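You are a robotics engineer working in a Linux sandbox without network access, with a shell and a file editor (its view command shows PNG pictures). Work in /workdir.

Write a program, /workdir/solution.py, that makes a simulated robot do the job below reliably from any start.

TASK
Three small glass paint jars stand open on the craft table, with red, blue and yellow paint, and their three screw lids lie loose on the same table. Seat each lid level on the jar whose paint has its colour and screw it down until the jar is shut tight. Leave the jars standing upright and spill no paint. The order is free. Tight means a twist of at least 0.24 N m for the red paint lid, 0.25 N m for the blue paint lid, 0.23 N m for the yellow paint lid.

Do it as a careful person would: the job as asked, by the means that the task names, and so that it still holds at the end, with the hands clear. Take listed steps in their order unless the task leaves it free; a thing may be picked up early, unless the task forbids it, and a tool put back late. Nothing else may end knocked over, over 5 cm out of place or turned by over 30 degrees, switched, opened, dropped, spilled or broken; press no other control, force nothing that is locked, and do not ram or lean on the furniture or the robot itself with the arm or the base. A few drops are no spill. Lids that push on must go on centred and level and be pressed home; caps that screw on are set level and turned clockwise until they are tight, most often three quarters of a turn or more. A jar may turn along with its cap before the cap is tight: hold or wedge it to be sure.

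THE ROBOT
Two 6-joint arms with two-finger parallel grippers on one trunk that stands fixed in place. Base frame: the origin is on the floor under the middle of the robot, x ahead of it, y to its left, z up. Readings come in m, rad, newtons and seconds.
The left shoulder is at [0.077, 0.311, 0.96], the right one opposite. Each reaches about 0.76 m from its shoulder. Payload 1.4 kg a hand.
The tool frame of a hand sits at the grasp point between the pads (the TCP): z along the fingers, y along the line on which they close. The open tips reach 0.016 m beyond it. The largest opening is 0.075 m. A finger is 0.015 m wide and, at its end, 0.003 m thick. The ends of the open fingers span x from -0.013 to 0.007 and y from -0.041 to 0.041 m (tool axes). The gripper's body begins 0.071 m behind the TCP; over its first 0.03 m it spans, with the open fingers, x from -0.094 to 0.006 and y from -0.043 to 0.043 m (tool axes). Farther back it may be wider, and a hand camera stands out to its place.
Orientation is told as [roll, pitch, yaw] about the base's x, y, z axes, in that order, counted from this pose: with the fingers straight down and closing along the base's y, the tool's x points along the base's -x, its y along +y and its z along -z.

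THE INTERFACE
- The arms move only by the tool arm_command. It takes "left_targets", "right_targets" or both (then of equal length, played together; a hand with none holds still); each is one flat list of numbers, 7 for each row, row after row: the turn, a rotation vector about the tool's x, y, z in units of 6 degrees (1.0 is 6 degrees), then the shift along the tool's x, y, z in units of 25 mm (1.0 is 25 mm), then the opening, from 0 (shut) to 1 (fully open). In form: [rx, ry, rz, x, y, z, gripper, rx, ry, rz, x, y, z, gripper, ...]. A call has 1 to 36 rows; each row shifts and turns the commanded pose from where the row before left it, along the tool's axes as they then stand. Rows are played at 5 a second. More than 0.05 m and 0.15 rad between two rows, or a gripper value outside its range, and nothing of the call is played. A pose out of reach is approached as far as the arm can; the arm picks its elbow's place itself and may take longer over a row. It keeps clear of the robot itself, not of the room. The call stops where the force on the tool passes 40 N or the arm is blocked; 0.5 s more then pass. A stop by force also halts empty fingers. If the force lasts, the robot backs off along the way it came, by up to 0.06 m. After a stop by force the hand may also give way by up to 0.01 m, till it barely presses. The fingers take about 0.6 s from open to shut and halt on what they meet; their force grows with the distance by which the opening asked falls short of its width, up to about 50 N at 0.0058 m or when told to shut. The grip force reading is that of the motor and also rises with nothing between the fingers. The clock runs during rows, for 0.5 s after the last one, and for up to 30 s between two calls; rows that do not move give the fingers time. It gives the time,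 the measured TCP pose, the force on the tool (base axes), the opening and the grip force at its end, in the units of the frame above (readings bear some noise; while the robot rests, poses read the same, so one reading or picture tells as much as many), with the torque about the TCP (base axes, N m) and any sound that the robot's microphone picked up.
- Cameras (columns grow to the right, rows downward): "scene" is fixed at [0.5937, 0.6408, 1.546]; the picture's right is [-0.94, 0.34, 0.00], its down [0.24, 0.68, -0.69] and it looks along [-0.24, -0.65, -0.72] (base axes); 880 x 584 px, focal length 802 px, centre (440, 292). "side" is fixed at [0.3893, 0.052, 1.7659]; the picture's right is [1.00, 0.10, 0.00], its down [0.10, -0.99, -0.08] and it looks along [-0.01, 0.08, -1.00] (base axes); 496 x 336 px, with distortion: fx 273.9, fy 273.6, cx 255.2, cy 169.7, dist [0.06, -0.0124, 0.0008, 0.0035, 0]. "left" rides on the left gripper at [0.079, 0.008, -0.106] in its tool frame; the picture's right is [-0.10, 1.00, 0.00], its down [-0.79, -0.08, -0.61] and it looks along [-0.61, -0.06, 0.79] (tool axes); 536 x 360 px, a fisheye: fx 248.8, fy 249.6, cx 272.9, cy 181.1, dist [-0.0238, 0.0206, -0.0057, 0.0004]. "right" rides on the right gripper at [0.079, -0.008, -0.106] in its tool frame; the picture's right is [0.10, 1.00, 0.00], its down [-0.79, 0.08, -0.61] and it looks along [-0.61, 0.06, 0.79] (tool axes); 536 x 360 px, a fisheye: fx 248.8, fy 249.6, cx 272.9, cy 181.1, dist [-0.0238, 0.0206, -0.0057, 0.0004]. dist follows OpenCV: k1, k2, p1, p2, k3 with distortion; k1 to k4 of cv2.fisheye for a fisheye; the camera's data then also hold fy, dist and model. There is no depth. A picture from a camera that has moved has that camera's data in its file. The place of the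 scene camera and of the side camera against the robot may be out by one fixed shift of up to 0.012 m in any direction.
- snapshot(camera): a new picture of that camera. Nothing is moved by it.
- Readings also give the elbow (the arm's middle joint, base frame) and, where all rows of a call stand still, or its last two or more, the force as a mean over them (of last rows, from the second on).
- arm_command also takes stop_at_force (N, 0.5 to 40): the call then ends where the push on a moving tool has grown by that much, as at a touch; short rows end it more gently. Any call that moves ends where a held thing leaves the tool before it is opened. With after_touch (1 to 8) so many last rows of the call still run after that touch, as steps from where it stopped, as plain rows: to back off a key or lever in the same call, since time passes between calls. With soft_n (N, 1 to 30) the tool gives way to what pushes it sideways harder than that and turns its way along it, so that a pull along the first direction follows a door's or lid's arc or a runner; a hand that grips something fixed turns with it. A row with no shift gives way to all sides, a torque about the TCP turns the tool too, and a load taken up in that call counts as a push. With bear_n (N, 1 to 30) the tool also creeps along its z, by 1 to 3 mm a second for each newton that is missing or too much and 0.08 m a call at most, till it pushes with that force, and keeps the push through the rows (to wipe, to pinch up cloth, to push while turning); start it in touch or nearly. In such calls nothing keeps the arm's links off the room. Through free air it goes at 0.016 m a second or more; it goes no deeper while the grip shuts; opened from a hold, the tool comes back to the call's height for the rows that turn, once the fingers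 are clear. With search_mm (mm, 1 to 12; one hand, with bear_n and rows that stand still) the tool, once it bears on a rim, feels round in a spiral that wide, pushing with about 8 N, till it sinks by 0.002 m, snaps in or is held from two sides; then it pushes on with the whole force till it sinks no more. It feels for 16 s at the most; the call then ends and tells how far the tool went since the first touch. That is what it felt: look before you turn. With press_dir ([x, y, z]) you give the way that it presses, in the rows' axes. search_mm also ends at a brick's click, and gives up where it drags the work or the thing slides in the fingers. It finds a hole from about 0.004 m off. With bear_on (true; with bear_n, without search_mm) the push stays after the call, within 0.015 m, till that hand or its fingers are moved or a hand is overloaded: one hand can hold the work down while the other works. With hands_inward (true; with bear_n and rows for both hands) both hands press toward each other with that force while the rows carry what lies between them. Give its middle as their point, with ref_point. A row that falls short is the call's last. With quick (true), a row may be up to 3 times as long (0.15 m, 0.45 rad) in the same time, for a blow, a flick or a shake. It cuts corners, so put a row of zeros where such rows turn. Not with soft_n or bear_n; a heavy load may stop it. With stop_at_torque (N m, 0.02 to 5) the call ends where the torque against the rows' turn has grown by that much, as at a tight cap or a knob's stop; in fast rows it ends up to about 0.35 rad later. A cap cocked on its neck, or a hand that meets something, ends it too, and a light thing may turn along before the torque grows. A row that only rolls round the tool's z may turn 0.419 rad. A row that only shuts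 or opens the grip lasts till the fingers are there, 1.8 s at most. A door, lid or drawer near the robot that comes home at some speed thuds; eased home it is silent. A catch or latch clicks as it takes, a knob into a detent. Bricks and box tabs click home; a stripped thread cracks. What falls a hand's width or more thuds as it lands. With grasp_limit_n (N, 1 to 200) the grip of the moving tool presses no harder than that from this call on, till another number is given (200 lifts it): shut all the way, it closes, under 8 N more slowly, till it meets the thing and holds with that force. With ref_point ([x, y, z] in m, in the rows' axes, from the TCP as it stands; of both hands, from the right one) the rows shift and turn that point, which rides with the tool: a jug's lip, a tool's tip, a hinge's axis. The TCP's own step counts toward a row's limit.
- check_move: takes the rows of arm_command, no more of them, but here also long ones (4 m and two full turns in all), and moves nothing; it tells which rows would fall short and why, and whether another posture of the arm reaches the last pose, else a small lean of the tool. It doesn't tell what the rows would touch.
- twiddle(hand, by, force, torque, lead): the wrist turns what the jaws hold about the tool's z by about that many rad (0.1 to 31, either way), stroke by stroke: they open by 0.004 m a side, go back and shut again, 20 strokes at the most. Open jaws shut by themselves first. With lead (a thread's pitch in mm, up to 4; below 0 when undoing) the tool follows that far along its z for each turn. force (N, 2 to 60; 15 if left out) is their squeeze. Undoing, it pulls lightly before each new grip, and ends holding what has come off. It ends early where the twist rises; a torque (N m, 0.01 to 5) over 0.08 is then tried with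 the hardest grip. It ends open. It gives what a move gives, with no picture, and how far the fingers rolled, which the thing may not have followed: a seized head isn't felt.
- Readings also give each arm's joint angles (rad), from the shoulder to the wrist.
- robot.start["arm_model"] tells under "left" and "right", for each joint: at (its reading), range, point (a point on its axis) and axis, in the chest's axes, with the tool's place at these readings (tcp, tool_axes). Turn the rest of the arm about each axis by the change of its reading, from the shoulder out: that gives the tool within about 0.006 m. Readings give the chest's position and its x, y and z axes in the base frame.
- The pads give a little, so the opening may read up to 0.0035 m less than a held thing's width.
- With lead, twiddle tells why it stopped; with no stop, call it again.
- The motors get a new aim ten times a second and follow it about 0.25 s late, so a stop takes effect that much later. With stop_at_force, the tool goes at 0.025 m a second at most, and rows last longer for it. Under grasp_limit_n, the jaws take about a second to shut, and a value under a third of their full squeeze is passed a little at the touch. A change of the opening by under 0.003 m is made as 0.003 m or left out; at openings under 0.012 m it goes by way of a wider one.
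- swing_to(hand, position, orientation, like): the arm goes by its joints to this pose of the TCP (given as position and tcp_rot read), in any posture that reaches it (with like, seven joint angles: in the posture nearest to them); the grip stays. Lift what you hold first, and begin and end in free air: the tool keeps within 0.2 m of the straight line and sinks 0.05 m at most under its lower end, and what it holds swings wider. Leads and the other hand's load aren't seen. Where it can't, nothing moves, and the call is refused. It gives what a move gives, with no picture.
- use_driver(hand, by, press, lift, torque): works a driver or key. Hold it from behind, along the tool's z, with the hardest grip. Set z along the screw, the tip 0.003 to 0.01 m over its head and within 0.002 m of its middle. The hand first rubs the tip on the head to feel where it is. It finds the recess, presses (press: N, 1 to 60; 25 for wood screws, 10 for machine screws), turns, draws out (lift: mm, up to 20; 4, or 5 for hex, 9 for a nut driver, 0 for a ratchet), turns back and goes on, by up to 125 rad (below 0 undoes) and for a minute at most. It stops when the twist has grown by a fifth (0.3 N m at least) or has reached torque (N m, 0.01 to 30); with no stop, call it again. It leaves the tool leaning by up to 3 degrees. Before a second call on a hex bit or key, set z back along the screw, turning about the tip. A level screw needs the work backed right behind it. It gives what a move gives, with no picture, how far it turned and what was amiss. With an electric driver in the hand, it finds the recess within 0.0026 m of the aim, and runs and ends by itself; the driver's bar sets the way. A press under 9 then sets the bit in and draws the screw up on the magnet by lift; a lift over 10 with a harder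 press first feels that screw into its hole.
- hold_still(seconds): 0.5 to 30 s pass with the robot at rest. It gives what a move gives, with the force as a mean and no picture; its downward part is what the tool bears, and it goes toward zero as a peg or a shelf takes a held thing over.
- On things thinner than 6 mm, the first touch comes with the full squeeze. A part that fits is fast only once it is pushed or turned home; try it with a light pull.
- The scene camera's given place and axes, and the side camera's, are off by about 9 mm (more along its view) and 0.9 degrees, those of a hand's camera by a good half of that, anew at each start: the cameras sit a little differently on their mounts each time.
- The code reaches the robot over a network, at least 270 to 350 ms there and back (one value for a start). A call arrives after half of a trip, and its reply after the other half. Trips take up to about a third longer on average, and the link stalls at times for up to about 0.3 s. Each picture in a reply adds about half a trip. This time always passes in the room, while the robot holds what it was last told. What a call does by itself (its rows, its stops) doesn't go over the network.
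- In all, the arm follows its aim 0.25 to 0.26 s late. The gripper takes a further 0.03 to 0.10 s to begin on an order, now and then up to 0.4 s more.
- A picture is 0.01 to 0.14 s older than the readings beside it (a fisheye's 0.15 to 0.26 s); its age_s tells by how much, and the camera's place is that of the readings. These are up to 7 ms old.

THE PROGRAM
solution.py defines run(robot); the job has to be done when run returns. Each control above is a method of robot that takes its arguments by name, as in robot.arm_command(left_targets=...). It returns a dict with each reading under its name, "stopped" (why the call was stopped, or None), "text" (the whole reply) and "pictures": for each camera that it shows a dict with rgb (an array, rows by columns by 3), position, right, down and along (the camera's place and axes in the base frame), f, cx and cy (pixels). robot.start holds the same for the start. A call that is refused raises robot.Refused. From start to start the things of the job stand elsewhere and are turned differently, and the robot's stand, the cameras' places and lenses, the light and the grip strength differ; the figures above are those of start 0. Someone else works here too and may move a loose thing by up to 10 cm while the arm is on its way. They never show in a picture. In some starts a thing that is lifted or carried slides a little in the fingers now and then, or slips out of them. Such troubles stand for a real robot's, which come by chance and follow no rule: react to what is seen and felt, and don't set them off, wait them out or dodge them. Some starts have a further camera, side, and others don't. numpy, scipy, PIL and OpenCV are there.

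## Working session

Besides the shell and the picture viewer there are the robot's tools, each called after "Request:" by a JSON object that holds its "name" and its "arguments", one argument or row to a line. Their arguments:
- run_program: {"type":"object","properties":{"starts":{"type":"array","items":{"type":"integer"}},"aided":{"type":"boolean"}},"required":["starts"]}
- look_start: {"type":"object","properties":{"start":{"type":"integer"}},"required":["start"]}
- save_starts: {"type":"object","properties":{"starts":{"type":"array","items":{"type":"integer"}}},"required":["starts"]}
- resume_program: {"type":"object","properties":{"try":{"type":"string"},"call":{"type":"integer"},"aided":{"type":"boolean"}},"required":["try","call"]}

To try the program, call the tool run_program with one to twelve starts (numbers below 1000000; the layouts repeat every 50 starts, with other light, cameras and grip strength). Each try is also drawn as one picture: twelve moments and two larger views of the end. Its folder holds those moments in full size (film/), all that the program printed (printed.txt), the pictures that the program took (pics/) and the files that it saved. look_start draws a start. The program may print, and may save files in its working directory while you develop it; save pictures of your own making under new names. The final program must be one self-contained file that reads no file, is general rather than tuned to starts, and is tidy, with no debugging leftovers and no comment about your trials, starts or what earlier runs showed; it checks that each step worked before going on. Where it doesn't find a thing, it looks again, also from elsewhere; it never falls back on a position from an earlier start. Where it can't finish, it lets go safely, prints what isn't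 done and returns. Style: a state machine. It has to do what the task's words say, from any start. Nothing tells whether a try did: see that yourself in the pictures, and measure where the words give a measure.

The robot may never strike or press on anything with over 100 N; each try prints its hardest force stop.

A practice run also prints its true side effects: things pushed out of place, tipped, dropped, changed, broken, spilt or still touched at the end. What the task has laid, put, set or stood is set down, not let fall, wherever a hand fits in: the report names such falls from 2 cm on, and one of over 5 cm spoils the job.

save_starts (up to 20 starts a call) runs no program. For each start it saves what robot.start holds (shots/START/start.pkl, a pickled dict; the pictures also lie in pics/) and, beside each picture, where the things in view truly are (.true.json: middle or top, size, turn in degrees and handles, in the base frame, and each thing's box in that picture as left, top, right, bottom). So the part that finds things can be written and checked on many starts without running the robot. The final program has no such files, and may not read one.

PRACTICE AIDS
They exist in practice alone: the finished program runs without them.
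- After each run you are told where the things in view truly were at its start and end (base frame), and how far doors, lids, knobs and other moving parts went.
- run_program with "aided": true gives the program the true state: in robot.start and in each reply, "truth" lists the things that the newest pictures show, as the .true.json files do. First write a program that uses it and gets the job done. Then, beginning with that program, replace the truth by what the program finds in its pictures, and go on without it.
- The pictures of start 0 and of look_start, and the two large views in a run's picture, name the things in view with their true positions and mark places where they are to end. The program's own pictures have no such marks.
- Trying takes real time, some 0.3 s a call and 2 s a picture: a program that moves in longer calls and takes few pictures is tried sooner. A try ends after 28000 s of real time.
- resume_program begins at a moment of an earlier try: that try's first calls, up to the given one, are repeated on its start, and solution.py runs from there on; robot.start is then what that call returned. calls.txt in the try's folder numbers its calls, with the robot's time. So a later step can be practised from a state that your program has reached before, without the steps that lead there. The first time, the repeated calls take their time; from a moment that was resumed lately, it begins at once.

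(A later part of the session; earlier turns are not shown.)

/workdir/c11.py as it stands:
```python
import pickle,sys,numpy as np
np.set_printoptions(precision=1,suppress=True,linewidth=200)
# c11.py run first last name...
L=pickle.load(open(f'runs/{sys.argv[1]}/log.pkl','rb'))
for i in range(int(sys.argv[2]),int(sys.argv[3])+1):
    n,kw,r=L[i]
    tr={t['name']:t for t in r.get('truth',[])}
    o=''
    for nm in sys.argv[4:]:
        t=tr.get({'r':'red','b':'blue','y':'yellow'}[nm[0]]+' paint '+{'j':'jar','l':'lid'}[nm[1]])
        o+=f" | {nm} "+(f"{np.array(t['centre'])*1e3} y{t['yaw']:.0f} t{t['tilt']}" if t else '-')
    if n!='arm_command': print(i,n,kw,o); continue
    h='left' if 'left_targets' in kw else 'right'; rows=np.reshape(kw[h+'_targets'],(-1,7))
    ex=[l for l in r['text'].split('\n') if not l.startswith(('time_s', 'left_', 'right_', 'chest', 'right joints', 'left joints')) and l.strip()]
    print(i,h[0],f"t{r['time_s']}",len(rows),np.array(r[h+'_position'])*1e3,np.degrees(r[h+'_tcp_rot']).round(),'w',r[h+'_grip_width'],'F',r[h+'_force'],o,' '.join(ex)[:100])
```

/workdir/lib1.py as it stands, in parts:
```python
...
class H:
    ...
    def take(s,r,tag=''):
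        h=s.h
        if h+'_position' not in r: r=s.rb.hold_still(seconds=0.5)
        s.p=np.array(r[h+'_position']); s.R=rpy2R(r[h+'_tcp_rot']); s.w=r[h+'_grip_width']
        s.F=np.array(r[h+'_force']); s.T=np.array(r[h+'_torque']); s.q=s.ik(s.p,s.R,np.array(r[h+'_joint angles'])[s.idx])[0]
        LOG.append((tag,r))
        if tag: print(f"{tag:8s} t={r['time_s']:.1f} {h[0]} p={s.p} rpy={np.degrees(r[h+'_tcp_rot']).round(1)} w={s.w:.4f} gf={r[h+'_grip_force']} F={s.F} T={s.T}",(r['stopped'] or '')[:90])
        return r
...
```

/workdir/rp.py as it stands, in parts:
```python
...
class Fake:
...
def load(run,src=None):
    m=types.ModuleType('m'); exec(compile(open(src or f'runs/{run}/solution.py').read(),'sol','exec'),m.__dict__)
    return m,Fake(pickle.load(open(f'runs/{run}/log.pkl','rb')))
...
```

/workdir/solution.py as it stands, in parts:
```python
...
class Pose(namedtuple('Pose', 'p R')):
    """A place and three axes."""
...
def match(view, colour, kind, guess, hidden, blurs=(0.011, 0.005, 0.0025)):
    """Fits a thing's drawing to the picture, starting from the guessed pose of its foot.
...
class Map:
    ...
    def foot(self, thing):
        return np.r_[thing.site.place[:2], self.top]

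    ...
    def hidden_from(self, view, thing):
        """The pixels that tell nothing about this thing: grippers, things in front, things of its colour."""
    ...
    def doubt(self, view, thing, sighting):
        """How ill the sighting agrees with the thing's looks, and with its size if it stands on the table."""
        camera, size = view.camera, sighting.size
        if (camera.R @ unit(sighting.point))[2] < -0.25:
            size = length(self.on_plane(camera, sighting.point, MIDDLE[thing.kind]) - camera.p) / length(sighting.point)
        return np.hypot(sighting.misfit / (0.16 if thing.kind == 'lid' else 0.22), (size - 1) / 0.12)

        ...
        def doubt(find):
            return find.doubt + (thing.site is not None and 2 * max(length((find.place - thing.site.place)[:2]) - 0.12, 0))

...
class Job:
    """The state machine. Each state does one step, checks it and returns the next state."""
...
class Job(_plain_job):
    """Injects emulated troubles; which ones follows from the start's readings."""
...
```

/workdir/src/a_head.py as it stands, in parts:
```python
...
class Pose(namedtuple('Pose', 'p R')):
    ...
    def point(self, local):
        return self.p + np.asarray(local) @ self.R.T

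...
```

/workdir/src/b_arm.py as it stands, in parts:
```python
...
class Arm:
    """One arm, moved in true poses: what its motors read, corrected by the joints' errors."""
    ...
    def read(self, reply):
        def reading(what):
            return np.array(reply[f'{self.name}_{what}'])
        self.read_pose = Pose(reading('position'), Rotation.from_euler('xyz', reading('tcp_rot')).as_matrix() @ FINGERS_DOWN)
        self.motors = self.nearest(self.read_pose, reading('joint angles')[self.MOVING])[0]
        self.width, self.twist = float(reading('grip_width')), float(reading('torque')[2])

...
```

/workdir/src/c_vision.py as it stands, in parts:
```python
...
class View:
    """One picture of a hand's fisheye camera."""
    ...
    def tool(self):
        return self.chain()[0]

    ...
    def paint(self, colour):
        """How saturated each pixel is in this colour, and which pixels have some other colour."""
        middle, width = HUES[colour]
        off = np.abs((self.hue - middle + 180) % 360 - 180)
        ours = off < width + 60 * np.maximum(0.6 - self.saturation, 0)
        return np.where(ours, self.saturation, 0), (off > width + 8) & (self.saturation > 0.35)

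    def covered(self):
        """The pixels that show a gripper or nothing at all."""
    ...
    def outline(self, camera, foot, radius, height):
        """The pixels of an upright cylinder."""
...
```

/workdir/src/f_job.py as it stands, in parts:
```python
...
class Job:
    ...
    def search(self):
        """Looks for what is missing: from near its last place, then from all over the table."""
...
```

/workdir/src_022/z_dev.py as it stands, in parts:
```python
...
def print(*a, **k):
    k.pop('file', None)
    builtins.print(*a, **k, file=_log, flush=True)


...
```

```bash
cd /workdir && python3 c11.py 028_start1 326 339 rj rl | cut -c1-260; grep -A3 "look#33[0-9]" runs/028_start1/dev.txt | cut -c1-220 | head -12; echo; python3 c11.py 028_start4 208 230 bj bl | cut -c1-260; sed -n '/#205\]/,/#239\]/p' runs/028_start4/dev.txt | cut -c1-220
```

```text
326 hold_still {'seconds': 0.5}  | rj [320. 324. 794.] y-59 t0 | rl [309. 328. 874.] y-89 t22
327 snapshot {'camera': 'left'}  | rj [320. 324. 794.] y-59 t0 | rl [309. 328. 874.] y-89 t22
328 l t606.0 4 [290.8 336.3 869.1] [  1. -29. -25.] w 0.0428 F [2.0, -0.7, 0.0]  | rj [320. 324. 794.] y-59 t0 | rl [297. 331. 859.] y-89 t22 
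329 l t607.8 5 [300.8 331.7 853.2] [  1. -29. -25.] w 0.0428 F [-0.2, 0.8, 1.6]  | rj [320. 324. 794.] y-59 t0 | rl [307. 328. 844.] y-89 t22 
330 l t609.3 3 [309.7 327.8 852.8] [  1. -29. -26.] w 0.0428 F [-2.4, -0.1, 0.5]  | rj [320. 324. 794.] y-59 t0 | rl [316. 325. 844.] y-89 t22 
331 l t611.1 5 [315.6 325.  849.8] [  1. -18. -25.] w 0.0428 F [-1.6, -0.1, -2.0]  | rj [320. 324. 794.] y-59 t0 | rl [320. 323. 840.] y-88 t11 
332 l t613.1 5 [318.8 322.9 846.6] [  0.  -7. -25.] w 0.0428 F [-5.5, -0.1, -0.6]  | rj [320. 324. 794.] y-59 t0 | rl [322. 321. 837.] y-87 t0 
333 l t614.6 3 [320.4 322.9 844.4] [  1.  -7. -25.] w 0.0428 F [1.1, 0.2, 8.1]  | rj [320. 324. 794.] y-59 t0 | rl [324. 322. 835.] y-87 t0 
334 l t616.3 1 [319.3 323.  845.4] [  0.  -7. -25.] w 0.0638 F [-1.6, 0.6, 0.8]  | rj [320. 324. 794.] y-59 t0 | rl [400. 256. 768.] y175 t177 
335 l t617.6 2 [319.6 323.3 869.6] [  0.  -6. -25.] w 0.0638 F [0.4, 0.2, -4.2]  | rj [320. 324. 794.] y-59 t0 | rl [400. 256. 767.] y175 t180 
336 l t618.8 2 [319.7 322.7 889.1] [  1.  -7. -25.] w 0.0638 F [1.8, 1.6, -3.2]  | rj [320. 324. 794.] y-59 t0 | rl [400. 256. 767.] y175 t180 
337 hold_still {'seconds': 0.5}  | rj [320. 324. 794.] y-59 t0 | rl [400. 256. 767.] y175 t180
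338 snapshot {'camera': 'left'}  | rj [320. 324. 794.] y-59 t0 | rl [400. 256. 767.] y175 t180
339 r t622.3 1 [ 263.1 -418.5 1017. ] [  3. -11.  -3.] w 0.0719 F [0.2, 0.5, -1.1]  | rj [320. 324. 794.] y-59 t0 | rl [400. 256. 767.] y175 t180 
   look#338 l top 757.3 edge 267 | rc?  | Tjar [320. 324. 794.] y-59.0 t0 | Tlid [400. 256. 767.] y175.0 t180
seat_lid: the red jar cannot be made out
[620s #338] recover red
[623s #340] search red

208 hold_still {'seconds': 0.5}  | bj [327. 215. 794.] y83 t0 | bl [317. 219. 876.] y-71 t22
209 snapshot {'camera': 'left'}  | bj [327. 215. 794.] y83 t0 | bl [317. 219. 876.] y-71 t22
210 l t392.9 4 [304.6 233.2 860.5] [  2. -26. -20.] w 0.0423 F [0.7, -1.6, 2.8]  | bj [327. 215. 794.] y83 t0 | bl [311. 229. 856.] y-71 t22 
211 l t394.7 5 [312.9 229.7 844.9] [  2. -26. -21.] w 0.0423 F [-0.7, 0.0, 1.4]  | bj [327. 215. 794.] y83 t0 | bl [319. 227. 840.] y-71 t22 
212 l t396.1 3 [323.4 225.  846.3] [  2. -26. -20.] w 0.0423 F [-1.1, 1.7, 2.5]  | bj [333. 213. 796.] y84 t8 | bl [330. 221. 841.] y-71 t22 
213 l t397.9 5 [318.1 224.7 843.3] [  1. -13. -20.] w 0.0423 F [-6.7, 2.6, 2.9]  | bj [328. 214. 794.] y85 t2 | bl [323. 221. 836.] y-69 t9 
214 l t399.7 5 [322.3 224.4 844.6] [  1.  -3. -20.] w 0.0423 F [-5.4, 1.4, 4.2]  | bj [329. 214. 794.] y85 t2 | bl [326. 222. 836.] y-69 t1 
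215 l t401.3 4 [322.5 224.5 844.1] [  1.  -3. -20.] w 0.0423 F [-4.3, 2.4, 11.1]  | bj [329. 214. 794.] y85 t1 | bl [326. 222. 836.] y-69 t1 
216 hold_still {'seconds': 0.5}  | bj [329. 214. 794.] y85 t1 | bl [326. 222. 836.] y-69 t1
217 snapshot {'camera': 'left'}  | bj [329. 214. 794.] y85 t1 | bl [326. 222. 836.] y-69 t1
218 l t404.8 4 [322.8 224.  858.5] [  1.  -3. -20.] w 0.0423 F [0.1, -0.1, -2.4]  | bj [328. 214. 794.] y86 t0 | bl [327. 222. 849.] y-69 t1 
219 hold_still {'seconds': 0.5}  | bj [328. 214. 794.] y86 t0 | bl [327. 222. 850.] y-69 t1
220 snapshot {'camera': 'left'}  | bj [328. 214. 794.] y86 t0 | bl [327. 222. 850.] y-69 t1
221 l t408.5 5 [323.6 224.  844.5] [  1.  -3. -20.] w 0.0423 F [0.2, -1.0, 4.3]  | bj [328. 214. 794.] y86 t0 | bl [328. 221. 836.] y-69 t1 
222 l t409.7 1 [323. 224. 843.] [  1.  -3. -20.] w 0.0645 F [0.4, -0.3, 2.7]  | bj [328. 214. 794.] y86 t0 | bl [330. 306. 768.] y62 t180 
223 l t410.9 2 [322.4 224.6 870.6] [  1.  -3. -20.] w 0.0645 F [0.4, -0.1, -4.1]  | bj [328. 214. 794.] y86 t0 | bl [330. 306. 767.] y62 t180 
224 l t412.2 2 [322.1 224.4 890.3] [  1.  -3. -20.] w 0.0645 F [-0.4, 1.0, -2.3]  | bj [328. 214. 794.] y86 t0 | bl [330. 306. 767.] y62 t180 
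225 hold_still {'seconds': 0.5}  | bj [328. 214. 794.] y86 t0 | bl [330. 306. 767.] y62 t180
226 snapshot {'camera': 'left'}  | bj [328. 214. 794.] y86 t0 | bl [330. 306. 767.] y62 t180
227 l t418.4 11 [ 266.4  421.6 1017.5] [  1. -11.  -2.] w 0.0645 F [0.0, -0.5, -1.5]  | bj [328. 214. 794.] y86 t0 | bl [330. 306. 767.] y62 t180 
228 r t424.5 26 [309.5 212.6 859.4] [  6. -72.  49.] w 0.0747 F [-0.5, -0.1, 2.5]  | bj [328. 214. 794.] y86 t0 | bl [330. 306. 767.] y62 t180 
229 hold_still {'seconds': 0.5}  | bj [328. 214. 794.] y86 t0 | bl [330. 306. 767.] y62 t180
230 snapshot {'camera': 'right'}  | bj [328. 214. 794.] y86 t0 | bl [330. 306. 767.] y62 t180
[385s #205] seat_lid blue
   look#209 l top 758.7 edge 268 | bj [ 1.  -2.9 -0.8] m0.11 v0.9 s0.98 | Tjar [327. 215. 794.] y83.0 t0 | Tlid [317. 219. 876.] y-71.0 t22
FAULT seat_aside blue
   lifts_jar True
   look#226 l top 758.4 edge 268 | bc [-6.2 -0.6 -1.5] m0.15 v1.0 s0.88 | Tjar [328. 214. 794.] y86.0 t0 | Tlid [330. 306. 767.] y62.0 t180
[414s #226] hold_jar blue
   look#230 r top 758.6 edge 269 | bc  | Tjar [328. 214. 794.] y86.0 t0 | Tlid [330. 306. 767.] y62.0 t180
hold_jar: the blue jar cannot be made out
[426s #230] recover blue
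[429s #232] search blue
   look#236 l top 758.6 edge 269 | bc?  | Tjar [328. 214. 794.] y86.0 t0 | Tlid [330. 306. 767.] y62.0 t180
   look#239 l top 758.5 edge 269 | bc [-7.  -9.4 -1.5] m0.16 v1.0 s0.92 | Tjar [328. 214. 794.] y86.0 t0 | Tlid [330. 306. 767.] y62.0 t180
[446s #239] hold_jar blue
```

```bash
cd /workdir && cat lp.py; cat rp.py
```

```text
import sys,pickle,numpy as np
from PIL import Image, ImageDraw
# lp.py out.png ncols scale run:idx[@l,t,r,b] ...
out,nc,sc=sys.argv[1],int(sys.argv[2]),float(sys.argv[3])
cache={};ims=[]
for a in sys.argv[4:]:
    crop=None
    if '@' in a:
        a,c=a.split('@');crop=tuple(map(int,c.split(',')))
    r,i=a.split(':')
    if r not in cache: cache[r]=pickle.load(open(f'runs/{r}/log.pkl','rb'))
    for k in i.split(','):
        k=min((j for j,c in enumerate(cache[r]) if c[0]=='snapshot'),key=lambda j:abs(j-int(k)))
        p=list(cache[r][k][2]['pictures'].values())[0]
        im=Image.fromarray(p['rgb'])
        if crop: im=im.crop(crop)
        im=im.resize((int(im.width*sc),int(im.height*sc)),Image.BICUBIC)
        ImageDraw.Draw(im).text((3,3),f'{r}:{k}',fill=(0,255,0))
        ims.append(im)
w=max(i.width for i in ims);h=max(i.height for i in ims)
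M=Image.new('RGB',(w*nc,h*((len(ims)+nc-1)//nc)))
for k,i in enumerate(ims): M.paste(i,(k%nc*w,k//nc*h))
M.save(out)
"""offline replay of a logged run with that run's own program"""
import pickle,sys,types,io,contextlib,numpy as np
class End(BaseException): pass
class Fake:
    class Refused(Exception): pass
    def __init__(s,L): s.L=L; s.i=0; s.start=L[0][2]
    def __getattr__(s,name):
        def call(**kw):
            s.i+=1
            if s.i>=len(s.L) or s.L[s.i][0]!=name: raise End()
            return s.L[s.i][2]
        return call
def load(run,src=None):
    m=types.ModuleType('m'); exec(compile(open(src or f'runs/{run}/solution.py').read(),'sol','exec'),m.__dict__)
    return m,Fake(pickle.load(open(f'runs/{run}/log.pkl','rb')))
def truth(r,colour,kind):
    for t in r.get('truth',[]):
        if t['name']==f'{colour} paint {kind}': return t
```

```bash
cd /workdir && grep -c "seat_lid [a-z]*$" runs/0{1[5-9],2[0-7]}_*/dev.txt | awk -F: '{s+=$2} END{print s}'; grep "lifts_jar\|go over the neck\|drags\|slid" runs/0{1,2}*/dev.txt | cut -c1-150; python3 lp.py v/a.png 3 1.0 028_start4:209,217,220,226,230,239
```

```text
261
runs/019_start10/dev.txt:   slide [-3.8  0.  -2.6]
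runs/019_start10/dev.txt:seat_lid: the yellow lid has slid in the fingers
runs/019_start10/dev.txt:   slide [0.6 0.  0.4]
runs/019_start10/dev.txt:seat_lid: the yellow lid does not go over the neck
runs/019_start10/dev.txt:   slide [ 0.  0. -0.]
runs/019_start10/dev.txt:seat_lid: the yellow lid does not go over the neck
runs/019_start10/dev.txt:   slide [-0.6  0.  -0.5]
runs/019_start10/dev.txt:   slide [-0.8  0.  -0.6]
runs/019_start10/dev.txt:   slide [-1.2  0.  -0.8]
runs/019_start11/dev.txt:   slide [-1.9  0.  -1.3]
runs/019_start11/dev.txt:seat_lid: the yellow lid does not go over the neck
runs/019_start11/dev.txt:   slide [1.2 0.  0.8]
runs/019_start11/dev.txt:seat_lid: the yellow lid does not go over the neck
runs/019_start11/dev.txt:   slide [-0.5  0.  -0.4]
runs/019_start11/dev.txt:   slide [-0.4  0.  -0.3]
runs/019_start11/dev.txt:seat_lid: the red lid does not go over the neck
runs/019_start11/dev.txt:   slide [0.2 0.  0.1]
runs/019_start12/dev.txt:   slide [-3.8  0.  -3.1]
runs/019_start12/dev.txt:seat_lid: the yellow lid has slid in the fingers
runs/019_start12/dev.txt:   slide [1.1 0.  0.8]
runs/019_start12/dev.txt:   slide [-1.2  0.  -0.8]
runs/019_start2/dev.txt:   slide [0.6 0.  0.4]
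runs/019_start2/dev.txt:   slide [-1.5  0.  -1.1]
runs/019_start2/dev.txt:seat_lid: the blue lid does not go over the neck
runs/019_start2/dev.txt:   slide [0.4 0.  0.2]
runs/019_start2/dev.txt:seat_lid: the blue lid does not go over the neck
runs/019_start2/dev.txt:   slide [-0.7  0.  -0.5]
runs/019_start2/dev.txt:seat_lid: the blue lid does not go over the neck
runs/019_start2/dev.txt:   slide [0.1 0.  0. ]
runs/019_start2/dev.txt:seat_lid: the blue lid does not go over the neck
runs/019_start2/dev.txt:   slide [-0.4  0.  -0.3]
runs/019_start2/dev.txt:seat_lid: the blue lid does not go over the neck
runs/019_start2/dev.txt:   slide [0.3 0.  0.1]
runs/019_start2/dev.txt:seat_lid: the blue lid does not go over the neck
runs/019_start2/dev.txt:   slide [0.3 0.  0.2]
runs/019_start2/dev.txt:seat_lid: the blue lid does not go over the neck
runs/019_start2/dev.txt:   slide [0.4 0.  0.2]
runs/019_start2/dev.txt:seat_lid: the blue lid does not go over the neck
runs/019_start2/dev.txt:   slide [-2.4  0.  -1.7]
runs/019_start2/dev.txt:seat_lid: the red lid does not go over the neck
runs/019_start4/dev.txt:   slide [1.7 0.  1.2]
runs/019_start4/dev.txt:   slide [0. 0. 0.]
runs/019_start4/dev.txt:seat_lid: the red lid does not go over the neck
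runs/019_start4/dev.txt:   slide [-0.5  0.  -0.4]
runs/019_start5/dev.txt:   slide [1.1 0.  0.8]
runs/019_start5/dev.txt:   slide [-0.8  0.  -0.6]
runs/019_start5/dev.txt:seat_lid: the blue lid does not go over the neck
runs/019_start5/dev.txt:   slide [-0.1  0.  -0. ]
runs/019_start5/dev.txt:   slide [-1.3  0.  -0.8]
runs/022_start19/dev.txt:   lifts_jar True
runs/027_start0/dev.txt:FAULTS {'yellow': ['jar_moved', 'lid_slide'], 'blue': ['jar_moved_back', 'jar_moved_seat'], 'red': ['lid_slide', 'jar_moved_se
runs/027_start0/dev.txt:FAULT lid_slide yellow
runs/027_start0/dev.txt:seat_lid: the yellow lid has slid in the fingers
runs/027_start0/dev.txt:FAULT lid_slide red
runs/027_start11/dev.txt:FAULTS {'yellow': ['lid_drop_low', 'jar_moved'], 'blue': ['hold_short', 'lid_moved'], 'red': ['jar_moved_hold', 'lid_slide']}
runs/027_start11/dev.txt:FAULT lid_slide red
runs/027_start11/dev.txt:   lifts_jar True
runs/027_start9/dev.txt:FAULTS {'yellow': ['lid_drop_low', 'hold_short'], 'blue': ['lid_slide', 'lid_moved'], 'red': ['lid_drop_low', 'jar_moved_hold'
runs/027_start9/dev.txt:FAULT lid_slide blue
runs/027_start9/dev.txt:   lifts_jar True
runs/028_start1/dev.txt:   lifts_jar False
runs/028_start1/dev.txt:seat_lid: the blue lid does not go over the neck
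runs/028_start13/dev.txt:   lifts_jar False
runs/028_start13/dev.txt:seat_lid: the red lid does not go over the neck
runs/028_start16/dev.txt:   lifts_jar False
runs/028_start16/dev.txt:seat_lid: the yellow lid does not go over the neck
runs/028_start16/dev.txt:   lifts_jar False
runs/028_start16/dev.txt:seat_lid: the blue lid does not go over the neck
runs/028_start4/dev.txt:   lifts_jar False
runs/028_start4/dev.txt:seat_lid: the yellow lid does not go over the neck
runs/028_start4/dev.txt:   lifts_jar True
runs/028_start4/dev.txt:   lifts_jar True
runs/028_start6/dev.txt:   lifts_jar True
runs/028_start6/dev.txt:   lifts_jar False
runs/028_start6/dev.txt:seat_lid: the red lid does not go over the neck
```

View /workdir/v/a.png

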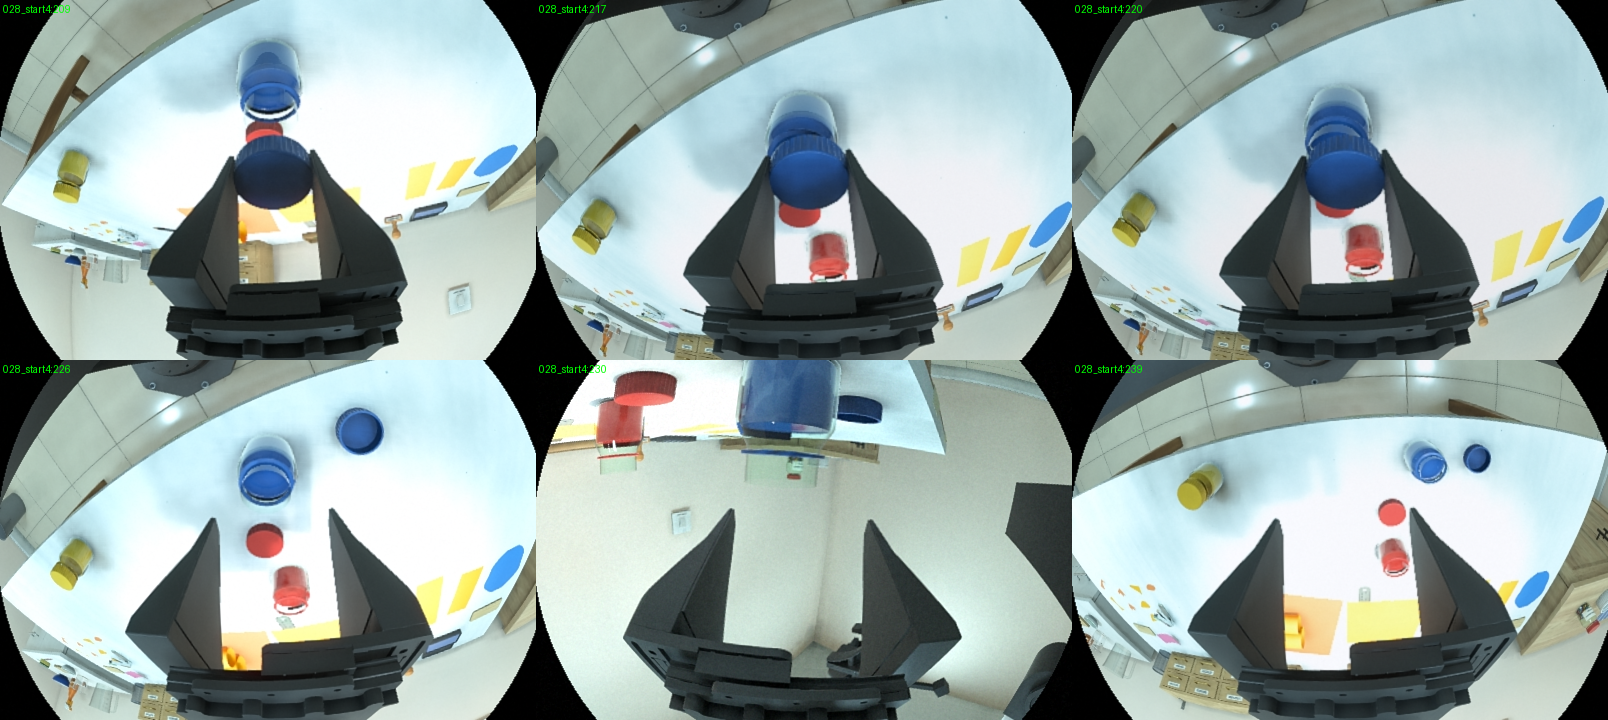

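```bash
cd /workdir && cat ev.py; python3 ev.py $(ls runs | grep "^02[0-4]") | grep slide | head -70
```

```text
"""events in a logged run: jumps of untouched things, slides in the hand, tilts"""
import pickle,sys,numpy as np
from scipy.spatial.transform import Rotation as Ro
np.set_printoptions(precision=0,suppress=True,linewidth=200)
def events(run):
    L=pickle.load(open(f'runs/{run}/log.pkl','rb'))
    last={};rel={};hands={};out=[];tilt={}
    for i,(n,kw,r) in enumerate(L):
        for h in ('left','right'):
            if h+'_position' in r: hands[h]=(np.array(r[h+'_position']),Ro.from_euler('xyz',r[h+'_tcp_rot']).as_matrix(),r[h+'_grip_width'],r[h+'_grip_force'])
        for t in r.get('truth',[]):
            nm=t['name']; c=np.array(t['centre'])
            near=[h for h,(p,R,w,f) in hands.items() if np.linalg.norm(p-c)<0.06]
            if nm in last:
                d=c-last[nm][0]
                if np.linalg.norm(d)>0.006 and not near and not last[nm][2]: out.append(f'#{last[nm][1]}-{i} JUMP {nm} {d*1e3} to {c*1e3}')
            last[nm]=(c,i,near)
            if 'paint' not in nm: continue
            if 'jar' in nm and t['tilt']>=7: tilt.setdefault(nm,[]).append((i,t['tilt']))
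            if 'lid' in nm and t['tilt']>=10 and not near: tilt.setdefault(nm,[]).append((i,t['tilt']))
            held=[h for h in near if hands[h][3]>10 and abs(hands[h][2]-(0.043 if 'lid' in nm else 0.0505))<0.002 and np.linalg.norm(hands[h][0]-c)<0.025]
            if nm in rel and n=='arm_command':
                h,v,k=rel[nm]; p,R,w,f=hands[h]; dv=R.T@(c-p)-v
                if np.linalg.norm(dv)>0.0035 and h+'_targets' in kw and kw[h+'_targets'][-1]==0: out.append(f'#{i} slide {nm} {dv*1e3} w{w} z{c[2]} t{t["tilt"]}')
            if held: p,R,w,f=hands[held[0]]; rel[nm]=(held[0],R.T@(c-p),i)
            else: rel.pop(nm,None)
    for nm,v in tilt.items(): out.append(f'tilt {nm} max {max(v,key=lambda x:x[1])} n{len(v)} first #{v[0][0]}')
    return out
if __name__=='__main__':
    for run in sys.argv[1:]:
        print('==',run); print('\n'.join('  '+e for e in events(run)[:25]))
  #27 slide yellow paint jar [ 3. -1. -7.] w0.051 z0.794 t0
  #70 slide yellow paint lid [-4.  0.  1.] w0.0429 z0.827 t0
  #147 slide blue paint lid [3. 3. 1.] w0.0429 z0.774 t0
  #150 slide blue paint lid [-2.  3.  3.] w0.0429 z0.878 t23
  #236 slide red paint jar [1. 4. 1.] w0.0504 z0.794 t1
  #326 slide red paint jar [-0. -3.  1.] w0.0504 z0.796 t1
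  #43 slide yellow paint lid [2. 2. 8.] w0.0428 z0.879 t23
  #48 slide yellow paint lid [-2. -0. -3.] w0.0428 z0.837 t11
  #49 slide yellow paint lid [-2.  1. -4.] w0.0428 z0.835 t1
  #74 slide yellow paint lid [-2. -2.  2.] w0.0431 z0.826 t1
  #83 slide yellow paint lid [-3. -1.  1.] w0.0431 z0.825 t0
  #146 slide blue paint lid [1. 4. 0.] w0.0426 z0.874 t23
  #218 slide blue paint jar [-0. -4. -1.] w0.0498 z0.799 t1
  #150 slide blue paint lid [2. 3. 2.] w0.0426 z0.879 t22
  #239 slide red paint jar [-2.  2. -7.] w0.0486 z0.796 t7
  #331 slide red paint jar [-12.  -2.  -5.] w0.0499 z0.794 t1
  #221 slide blue paint jar [-4.  2. -8.] w0.0499 z0.794 t1
  #236 slide red paint jar [ 6. -2. -5.] w0.0497 z0.794 t0
  #330 slide red paint jar [-1.  0. -5.] w0.0506 z0.794 t0
  #320 slide red paint jar [-12.  -1.  -6.] w0.0495 z0.794 t1
  #30 slide yellow paint lid [-0.  1.  4.] w0.0425 z0.878 t22
  #44 slide yellow paint lid [1. 1. 4.] w0.0423 z0.877 t22
  #220 slide blue paint jar [-9.  2. -5.] w0.0516 z0.794 t0
  #325 slide red paint jar [-0.  4.  0.] w0.051 z0.8 t0
  #27 slide yellow paint jar [ 9.  1. -6.] w0.05 z0.794 t0
  #131 slide blue paint jar [-2. -2. -7.] w0.0502 z0.809 t2
  #152 slide blue paint lid [-2. -5.  5.] w0.0427 z0.878 t23
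  #155 slide blue paint lid [ 2.  5. -6.] w0.0427 z0.772 t0
  #170 slide blue paint lid [-1.  0.  5.] w0.0425 z0.877 t22
  #215 slide blue paint lid [ 2. -2. -2.] w0.0427 z0.824 t0
  #258 slide red paint jar [-0. -3.  1.] w0.0509 z0.797 t1
  #276 slide red paint lid [1. 1. 4.] w0.0425 z0.877 t22
  #306 slide red paint lid [ 2. -2. -2.] w0.043 z0.826 t1
  #311 slide red paint lid [ 2. -3. -1.] w0.043 z0.826 t1
  #26 slide yellow paint jar [2. 3. 1.] w0.0511 z0.799 t0
  #41 slide yellow paint lid [-1.  4.  1.] w0.0427 z0.775 t0
  #44 slide yellow paint lid [-3.  1. -2.] w0.0423 z0.879 t22
  #116 slide yellow paint jar [-1. -4.  0.] w0.0511 z0.8 t0
  #25 slide yellow paint jar [1. 4. 1.] w0.0507 z0.8 t0
  #40 slide yellow paint lid [1. 4. 0.] w0.0425 z0.773 t0
  #43 slide yellow paint lid [-2.  1. -3.] w0.0425 z0.876 t22
  #30 slide yellow paint lid [2. 2. 7.] w0.0422 z0.878 t23
  #30 slide yellow paint lid [-0.  1.  4.] w0.0425 z0.878 t22
  #149 slide blue paint lid [-4. -2. -4.] w0.0422 z0.871 t22
  #154 slide blue paint lid [3. 1. 2.] w0.0422 z0.83 t10
  #155 slide blue paint lid [ 2. -1.  3.] w0.0422 z0.827 t1
  #175 slide blue paint lid [2. 1. 4.] w0.0426 z0.827 t0
  #185 slide blue paint lid [1. 1. 4.] w0.0429 z0.826 t1
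  #190 slide blue paint lid [1. 1. 3.] w0.0429 z0.825 t1
  #195 slide blue paint lid [2. 1. 4.] w0.0429 z0.825 t1
  #241 slide red paint jar [ 1. -4.  1.] w0.0498 z0.794 t1
  #257 slide red paint lid [ 2. -4. -1.] w0.0426 z0.774 t0
  #259 slide red paint lid [ 0.  6. -6.] w0.0426 z0.874 t22
  #264 slide red paint lid [ 2. -1.  4.] w0.0426 z0.832 t10
  #284 slide red paint lid [2. 0. 3.] w0.0429 z0.827 t0
  #289 slide red paint lid [3. 0. 4.] w0.0429 z0.826 t0
  #294 slide red paint lid [ 3. -0.  3.] w0.0432 z0.826 t0
  #299 slide red paint lid [1. 0. 4.] w0.0429 z0.825 t0
  #330 slide red paint jar [ 0.  3. -1.] w0.0512 z0.8 t0
  #331 slide red paint jar [-4.  1. -1.] w0.0512 z0.795 t1
  #31 slide yellow paint lid [-3. -1. -1.] w0.0426 z0.876 t22
  #31 slide yellow paint lid [6. 0. 8.] w0.0423 z0.88 t22
  #36 slide yellow paint lid [-3.  0. -4.] w0.0423 z0.833 t10
  #37 slide yellow paint lid [-2.  1. -5.] w0.0423 z0.828 t1
  #60 slide yellow paint lid [ 0. -2.  7.] w0.0429 z0.831 t1
  #67 slide yellow paint lid [ 1. -2.  4.] w0.0429 z0.831 t1
  #76 slide yellow paint lid [ 1. -2.  6.] w0.0432 z0.831 t2
  #83 slide yellow paint lid [ 2. -1.  4.] w0.0432 z0.825 t1
  #104 slide yellow paint lid [ 0. -0.  4.] w0.0429 z0.824 t0
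  #124 slide blue paint jar [-0. -0. -9.] w0.0513 z0.794 t0
```

```bash
cd /workdir && cat > w1.py <<'E'
import pickle,glob,numpy as np,re
for f in sorted(glob.glob('runs/02[2-9]_*/dev.txt')):
    T=open(f).read()
    if 'lifts_jar' not in T: continue
    L=pickle.load(open(f.replace('dev.txt','log.pkl'),'rb'))
    for m in re.finditer(r'#(\d+)\] seat_lid (\w+)\n((?:(?!\[\d).*\n)*)',T):
        if 'lifts_jar' not in m.group(3): continue
        i,c=int(m.group(1)),m.group(2)
        s=[j for j in range(i,i+30) if L[j][0]=='snapshot'][1:3]
        o=[]
        for j in s:
            tr={t['name']:t for t in L[j][2].get('truth',[])}
            o.append([np.round(np.array(tr[f'{c} paint {k}']['centre'])*1e3).astype(int).tolist() if f'{c} paint {k}' in tr else None for k in('jar','lid')])
        print(f.split('/')[1],c,s,re.search('lifts_jar (\w+)',m.group(3)).group(1),o)
E
python3 w1.py
```

```text
022_start19 red [273, 275] True [[[382, 289, 794], [382, 289, 827]], [[380, 289, 805], [381, 289, 838]]]
027_start11 red [332, 335] True [[[430, 108, 794], [430, 107, 827]], [[428, 108, 804], [429, 108, 837]]]
027_start9 blue [230, 233] True [[[386, 269, 794], [386, 269, 827]], [[385, 269, 806], [385, 269, 839]]]
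028_start1 blue [183, 186] False [[[327, -335, 794], [324, -331, 836]], [[326, -335, 794], [324, -330, 852]]]
028_start13 red [395, 398] False [[[382, 326, 794], [377, 331, 835]], [[382, 326, 794], [378, 331, 849]]]
028_start16 yellow [65, 68] False [[[335, -228, 794], [339, -225, 835]], [[335, -227, 794], [339, -225, 850]]]
028_start16 blue [214, 217] False [[[319, 341, 794], [326, 342, 835]], [[319, 342, 794], [326, 342, 851]]]
028_start4 yellow [67, 70] False [[[330, -268, 794], [333, -267, 835]], [[330, -268, 794], [333, -267, 850]]]
028_start4 blue [217, 220] True [[[329, 214, 794], [326, 222, 836]], [[328, 214, 794], [327, 222, 850]]]
028_start4 red [313, 316] True [[[325, 334, 794], [320, 339, 836]], [[325, 334, 794], [318, 339, 850]]]
028_start6 blue [227, 230] True [[[329, 182, 794], [329, 185, 835]], [[329, 182, 794], [329, 186, 850]]]
028_start6 red [305, 308] False [[[316, 340, 794], [331, 338, 835]], [[316, 340, 794], [330, 338, 849]]]/workdir/w1.py:14: SyntaxWarning: invalid escape sequence '\w'
  print(f.split('/')[1],c,s,re.search('lifts_jar (\w+)',m.group(3)).group(1),o)
```

```bash
cd /workdir && cat > w2.py <<'E'
import pickle,numpy as np,cv2,types
m=types.ModuleType('m'); exec(''.join(open(f'src/{n}.py').read() for n in 'a_head b_arm c_vision d_map e_plan f_job'.split()),m.__dict__)
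cases=[('022_start19','red',273,275,1),('027_start11','red',332,335,1),('027_start9','blue',230,233,1),('028_start1','blue',183,186,0),('028_start13','red',395,398,0),('028_start16','yellow',65,68,0),('028_start16','blue',214,217,0),('028_start4','yellow',67,70,0),('028_start4','blue',217,220,0),('028_start4','red',313,316,0),('028_start6','blue',227,230,0),('028_start6','red',305,308,0)]
class R: pass
tiles=[]
for run,c,i,j,t in cases:
    L=pickle.load(open(f'runs/{run}/log.pkl','rb'))
    r=R(); r.start=L[0][2]
    h=L[i][1]['camera']; arm=m.Arm(r,h)
    V=[]
    for k in (i,j):
        last=max(q for q in range(k) if h+'_position' in L[q][2]); arm.read(L[last][2])
        V.append(m.View(L[k][2]['pictures'][h],arm))
    v=V[0]; cam=v.camera
    mid=v.tool.point([0,0,0.011]); foot=mid-0.067*m.UP
    region=v.outline(cam,foot,0.032,0.05)&~v.outline(cam,mid-0.008*m.UP,0.024,0.016)&~v.covered()
    a,b=[x.paint(c)[0] for x in V]
    d=np.abs(a-b)[region].sum()/(a+b)[region].sum()
    g=np.corrcoef(a[region],b[region])[0,1]
    print(run,c,t,region.sum(),round(d,3),round(g,3))
    ys,xs=np.nonzero(region); cy,cx=int(ys.mean())+15,int(xs.mean())
    T=[np.where(region[...,None],x.rgb,x.rgb//2)[cy-70:cy+70,cx-65:cx+65] for x in V]
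    tiles.append(np.vstack(T))
from PIL import Image
Image.fromarray(np.hstack(tiles)).save('v/a.png')
E
python3 w2.py
```

```text
022_start19 red 1 5194 0.011 1.0
027_start11 red 1 4607 0.021 0.998
027_start9 blue 1 4743 0.028 0.997
028_start1 blue 0 4098 0.252 0.615
028_start13 red 0 5220 0.298 0.722
028_start16 yellow 0 4977 0.2 0.833
028_start16 blue 0 4126 0.226 0.583
028_start4 yellow 0 4287 0.267 0.69
028_start4 blue 0 4152 0.148 0.897
028_start4 red 0 4286 0.238 0.81
028_start6 blue 0 4527 0.213 0.926
028_start6 red 0 4502 0.211 0.775
```

View /workdir/v/a.png

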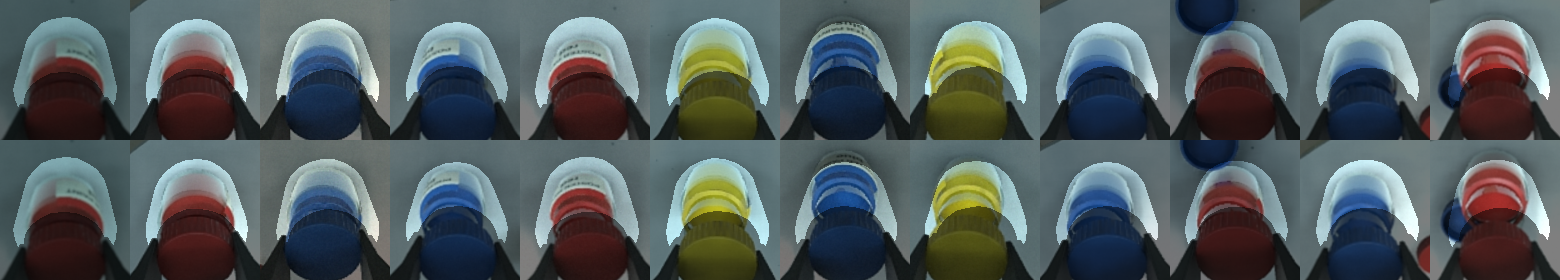

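```bash
cd /workdir && cat > w3.py <<'E'
import sys,io,os,contextlib,numpy as np,rp,inspect
os.makedirs('/tmp/rp',exist_ok=True)
for run in sys.argv[1:]:
    os.chdir('/workdir'); src=open(f'runs/{run}/solution.py').read()
    import types,pickle
    f=rp.Fake(pickle.load(open(f'runs/{run}/log.pkl','rb')))
    os.chdir('/tmp/rp'); m=types.ModuleType('m'); exec(compile(src,'sol','exec'),m.__dict__)
    job=m.Job(f); take=job.map.take_in
    def take_in(view):
        st=[x.function for x in inspect.stack()]
        state=next((s for s in st if s in('seat_lid','hold_jar','screw_lid','move_jar','release_jar')),None)
        if state:
            jar=job.jar
            if jar.on_table and not view.arm.held:
                hid=job.map.hidden_from(view,jar); foot=job.map.foot(jar); kind=jar.kind; d={}
                for k in('capped','jar'):
                    jar.kind=k; s=m.match(view,jar.colour,k,m.Pose(foot,np.eye(3)),hid)
                    d[k]=(job.map.doubt(view,jar,s),s.misfit) if s else (9,9)
                jar.kind=kind
                print(run,f.i,jar.colour,state,kind,*[f'{x:.2f}' for k in d for x in d[k]],flush=True)
        take(view)
    job.map.take_in=take_in
    try: job.run()
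    except rp.End: print(run,'END',f.i)
E
(python3 w3.py 026_start10{3,5,7} 026_start11{0,2} 028_start4 > /tmp/a.txt &  python3 w3.py 026_start11{4,5,7,9} 026_start121 028_start6 028_start1 > /tmp/b.txt; wait); cat /tmp/a.txt /tmp/b.txt > /tmp/c.txt; grep END /tmp/c.txt; python3 - <<'E'
import numpy as np,collections
D=collections.defaultdict(list)
for l in open('/tmp/c.txt'):
    p=l.split()
    if len(p)==9 and p[0].startswith('026'): D[p[3],p[4]].append(list(map(float,p[5:])))
for k,v in D.items():
    v=np.array(v); print(k,len(v),'doubt cap',np.percentile(v[:,0],[0,50,100]),'open',np.percentile(v[:,2],[0,50,100]),'diff',np.percentile(v[:,0]-v[:,2],[0,50,100]).round(2))
E
grep "^028" /tmp/c.txt | grep "seat_lid\|hold_jar" | head -40
```

```text
('move_jar', 'jar') 55 doubt cap [1.25 1.69 3.08] open [0.34 0.5  0.7 ] diff [0.61 1.16 2.58]
('seat_lid', 'capped') 30 doubt cap [0.16 0.27 0.45] open [0.9  1.23 1.72] diff [-1.45 -0.92 -0.63]
('hold_jar', 'capped') 30 doubt cap [0.45 0.63 0.95] open [0.56 0.83 1.52] diff [-0.93 -0.22  0.3 ]
('screw_lid', 'capped') 30 doubt cap [0.19  0.305 0.45 ] open [0.79  1.095 1.34 ] diff [-0.97 -0.8  -0.49]
('release_jar', 'capped') 30 doubt cap [0.39  0.645 0.82 ] open [0.81 1.06 1.7 ] diff [-1.21 -0.42 -0.29]
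('move_jar', 'capped') 52 doubt cap [0.14 0.26 0.4 ] open [0.9  1.52 2.59] diff [-2.23 -1.27 -0.59]
028_start4 102 yellow seat_lid capped 0.31 0.07 0.95 0.14
028_start4 106 yellow hold_jar capped 0.66 0.14 0.59 0.13
028_start4 226 blue seat_lid capped 1.26 0.15 0.43 0.09
028_start4 230 blue hold_jar capped 2.53 0.54 0.73 0.16
028_start4 243 blue hold_jar capped 2.65 0.54 0.95 0.21
028_start4 256 blue hold_jar capped 2.75 0.53 0.72 0.15
028_start4 322 red seat_lid capped 1.60 0.23 0.59 0.13
028_start4 338 red hold_jar capped 2.49 0.53 0.64 0.13
028_start4 349 red hold_jar capped 2.54 0.52 0.61 0.13
028_start4 360 red hold_jar capped 2.43 0.52 0.63 0.12
028_start4 371 red hold_jar capped 2.51 0.54 0.63 0.13
028_start4 382 red hold_jar capped 2.47 0.53 0.67 0.13
028_start4 392 blue hold_jar capped 2.54 0.52 0.85 0.16
028_start4 408 blue hold_jar capped 2.43 0.52 0.76 0.14
028_start4 424 blue hold_jar capped 2.48 0.53 0.74 0.15
028_start4 440 blue hold_jar capped 2.85 0.61 0.65 0.14
028_start4 456 blue hold_jar capped 2.40 0.51 0.71 0.15
028_start4 484 blue hold_jar capped 2.39 0.52 0.70 0.15
028_start4 554 red hold_jar capped 2.68 0.50 0.68 0.12
028_start4 589 blue hold_jar capped 2.62 0.56 0.60 0.13
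028_start6 236 blue seat_lid capped 1.34 0.15 0.45 0.09
028_start6 245 blue hold_jar capped 2.50 0.53 0.72 0.16
028_start6 255 blue hold_jar capped 2.51 0.54 0.91 0.16
028_start6 343 red seat_lid capped 0.24 0.05 0.86 0.13
028_start6 351 red hold_jar capped 0.69 0.15 0.70 0.15
028_start6 380 red hold_jar capped 0.71 0.16 0.66 0.14
028_start6 413 red hold_jar capped 0.95 0.21 0.67 0.14
028_start6 485 blue hold_jar capped 2.60 0.53 0.67 0.14
028_start6 495 blue hold_jar capped 2.49 0.53 0.98 0.14
028_start6 505 blue hold_jar capped 2.53 0.53 0.90 0.15
028_start6 515 blue hold_jar capped 2.66 0.57 0.71 0.14
028_start6 525 blue hold_jar capped 2.75 0.59 0.64 0.14
028_start6 535 blue hold_jar capped 2.61 0.56 0.60 0.13
028_start6 545 blue hold_jar capped 2.86 0.62 0.65 0.14
028_start1 68 yellow seat_lid capped 0.32 0.07 0.97 0.13
028_start1 72 yellow hold_jar capped 0.73 0.16 1.50 0.18
028_start1 218 blue seat_lid capped 0.33 0.06 1.19 0.13
028_start1 223 blue hold_jar capped 0.81 0.18 0.79 0.17
028_start1 338 red seat_lid capped 1.53 0.23 0.58 0.13
```

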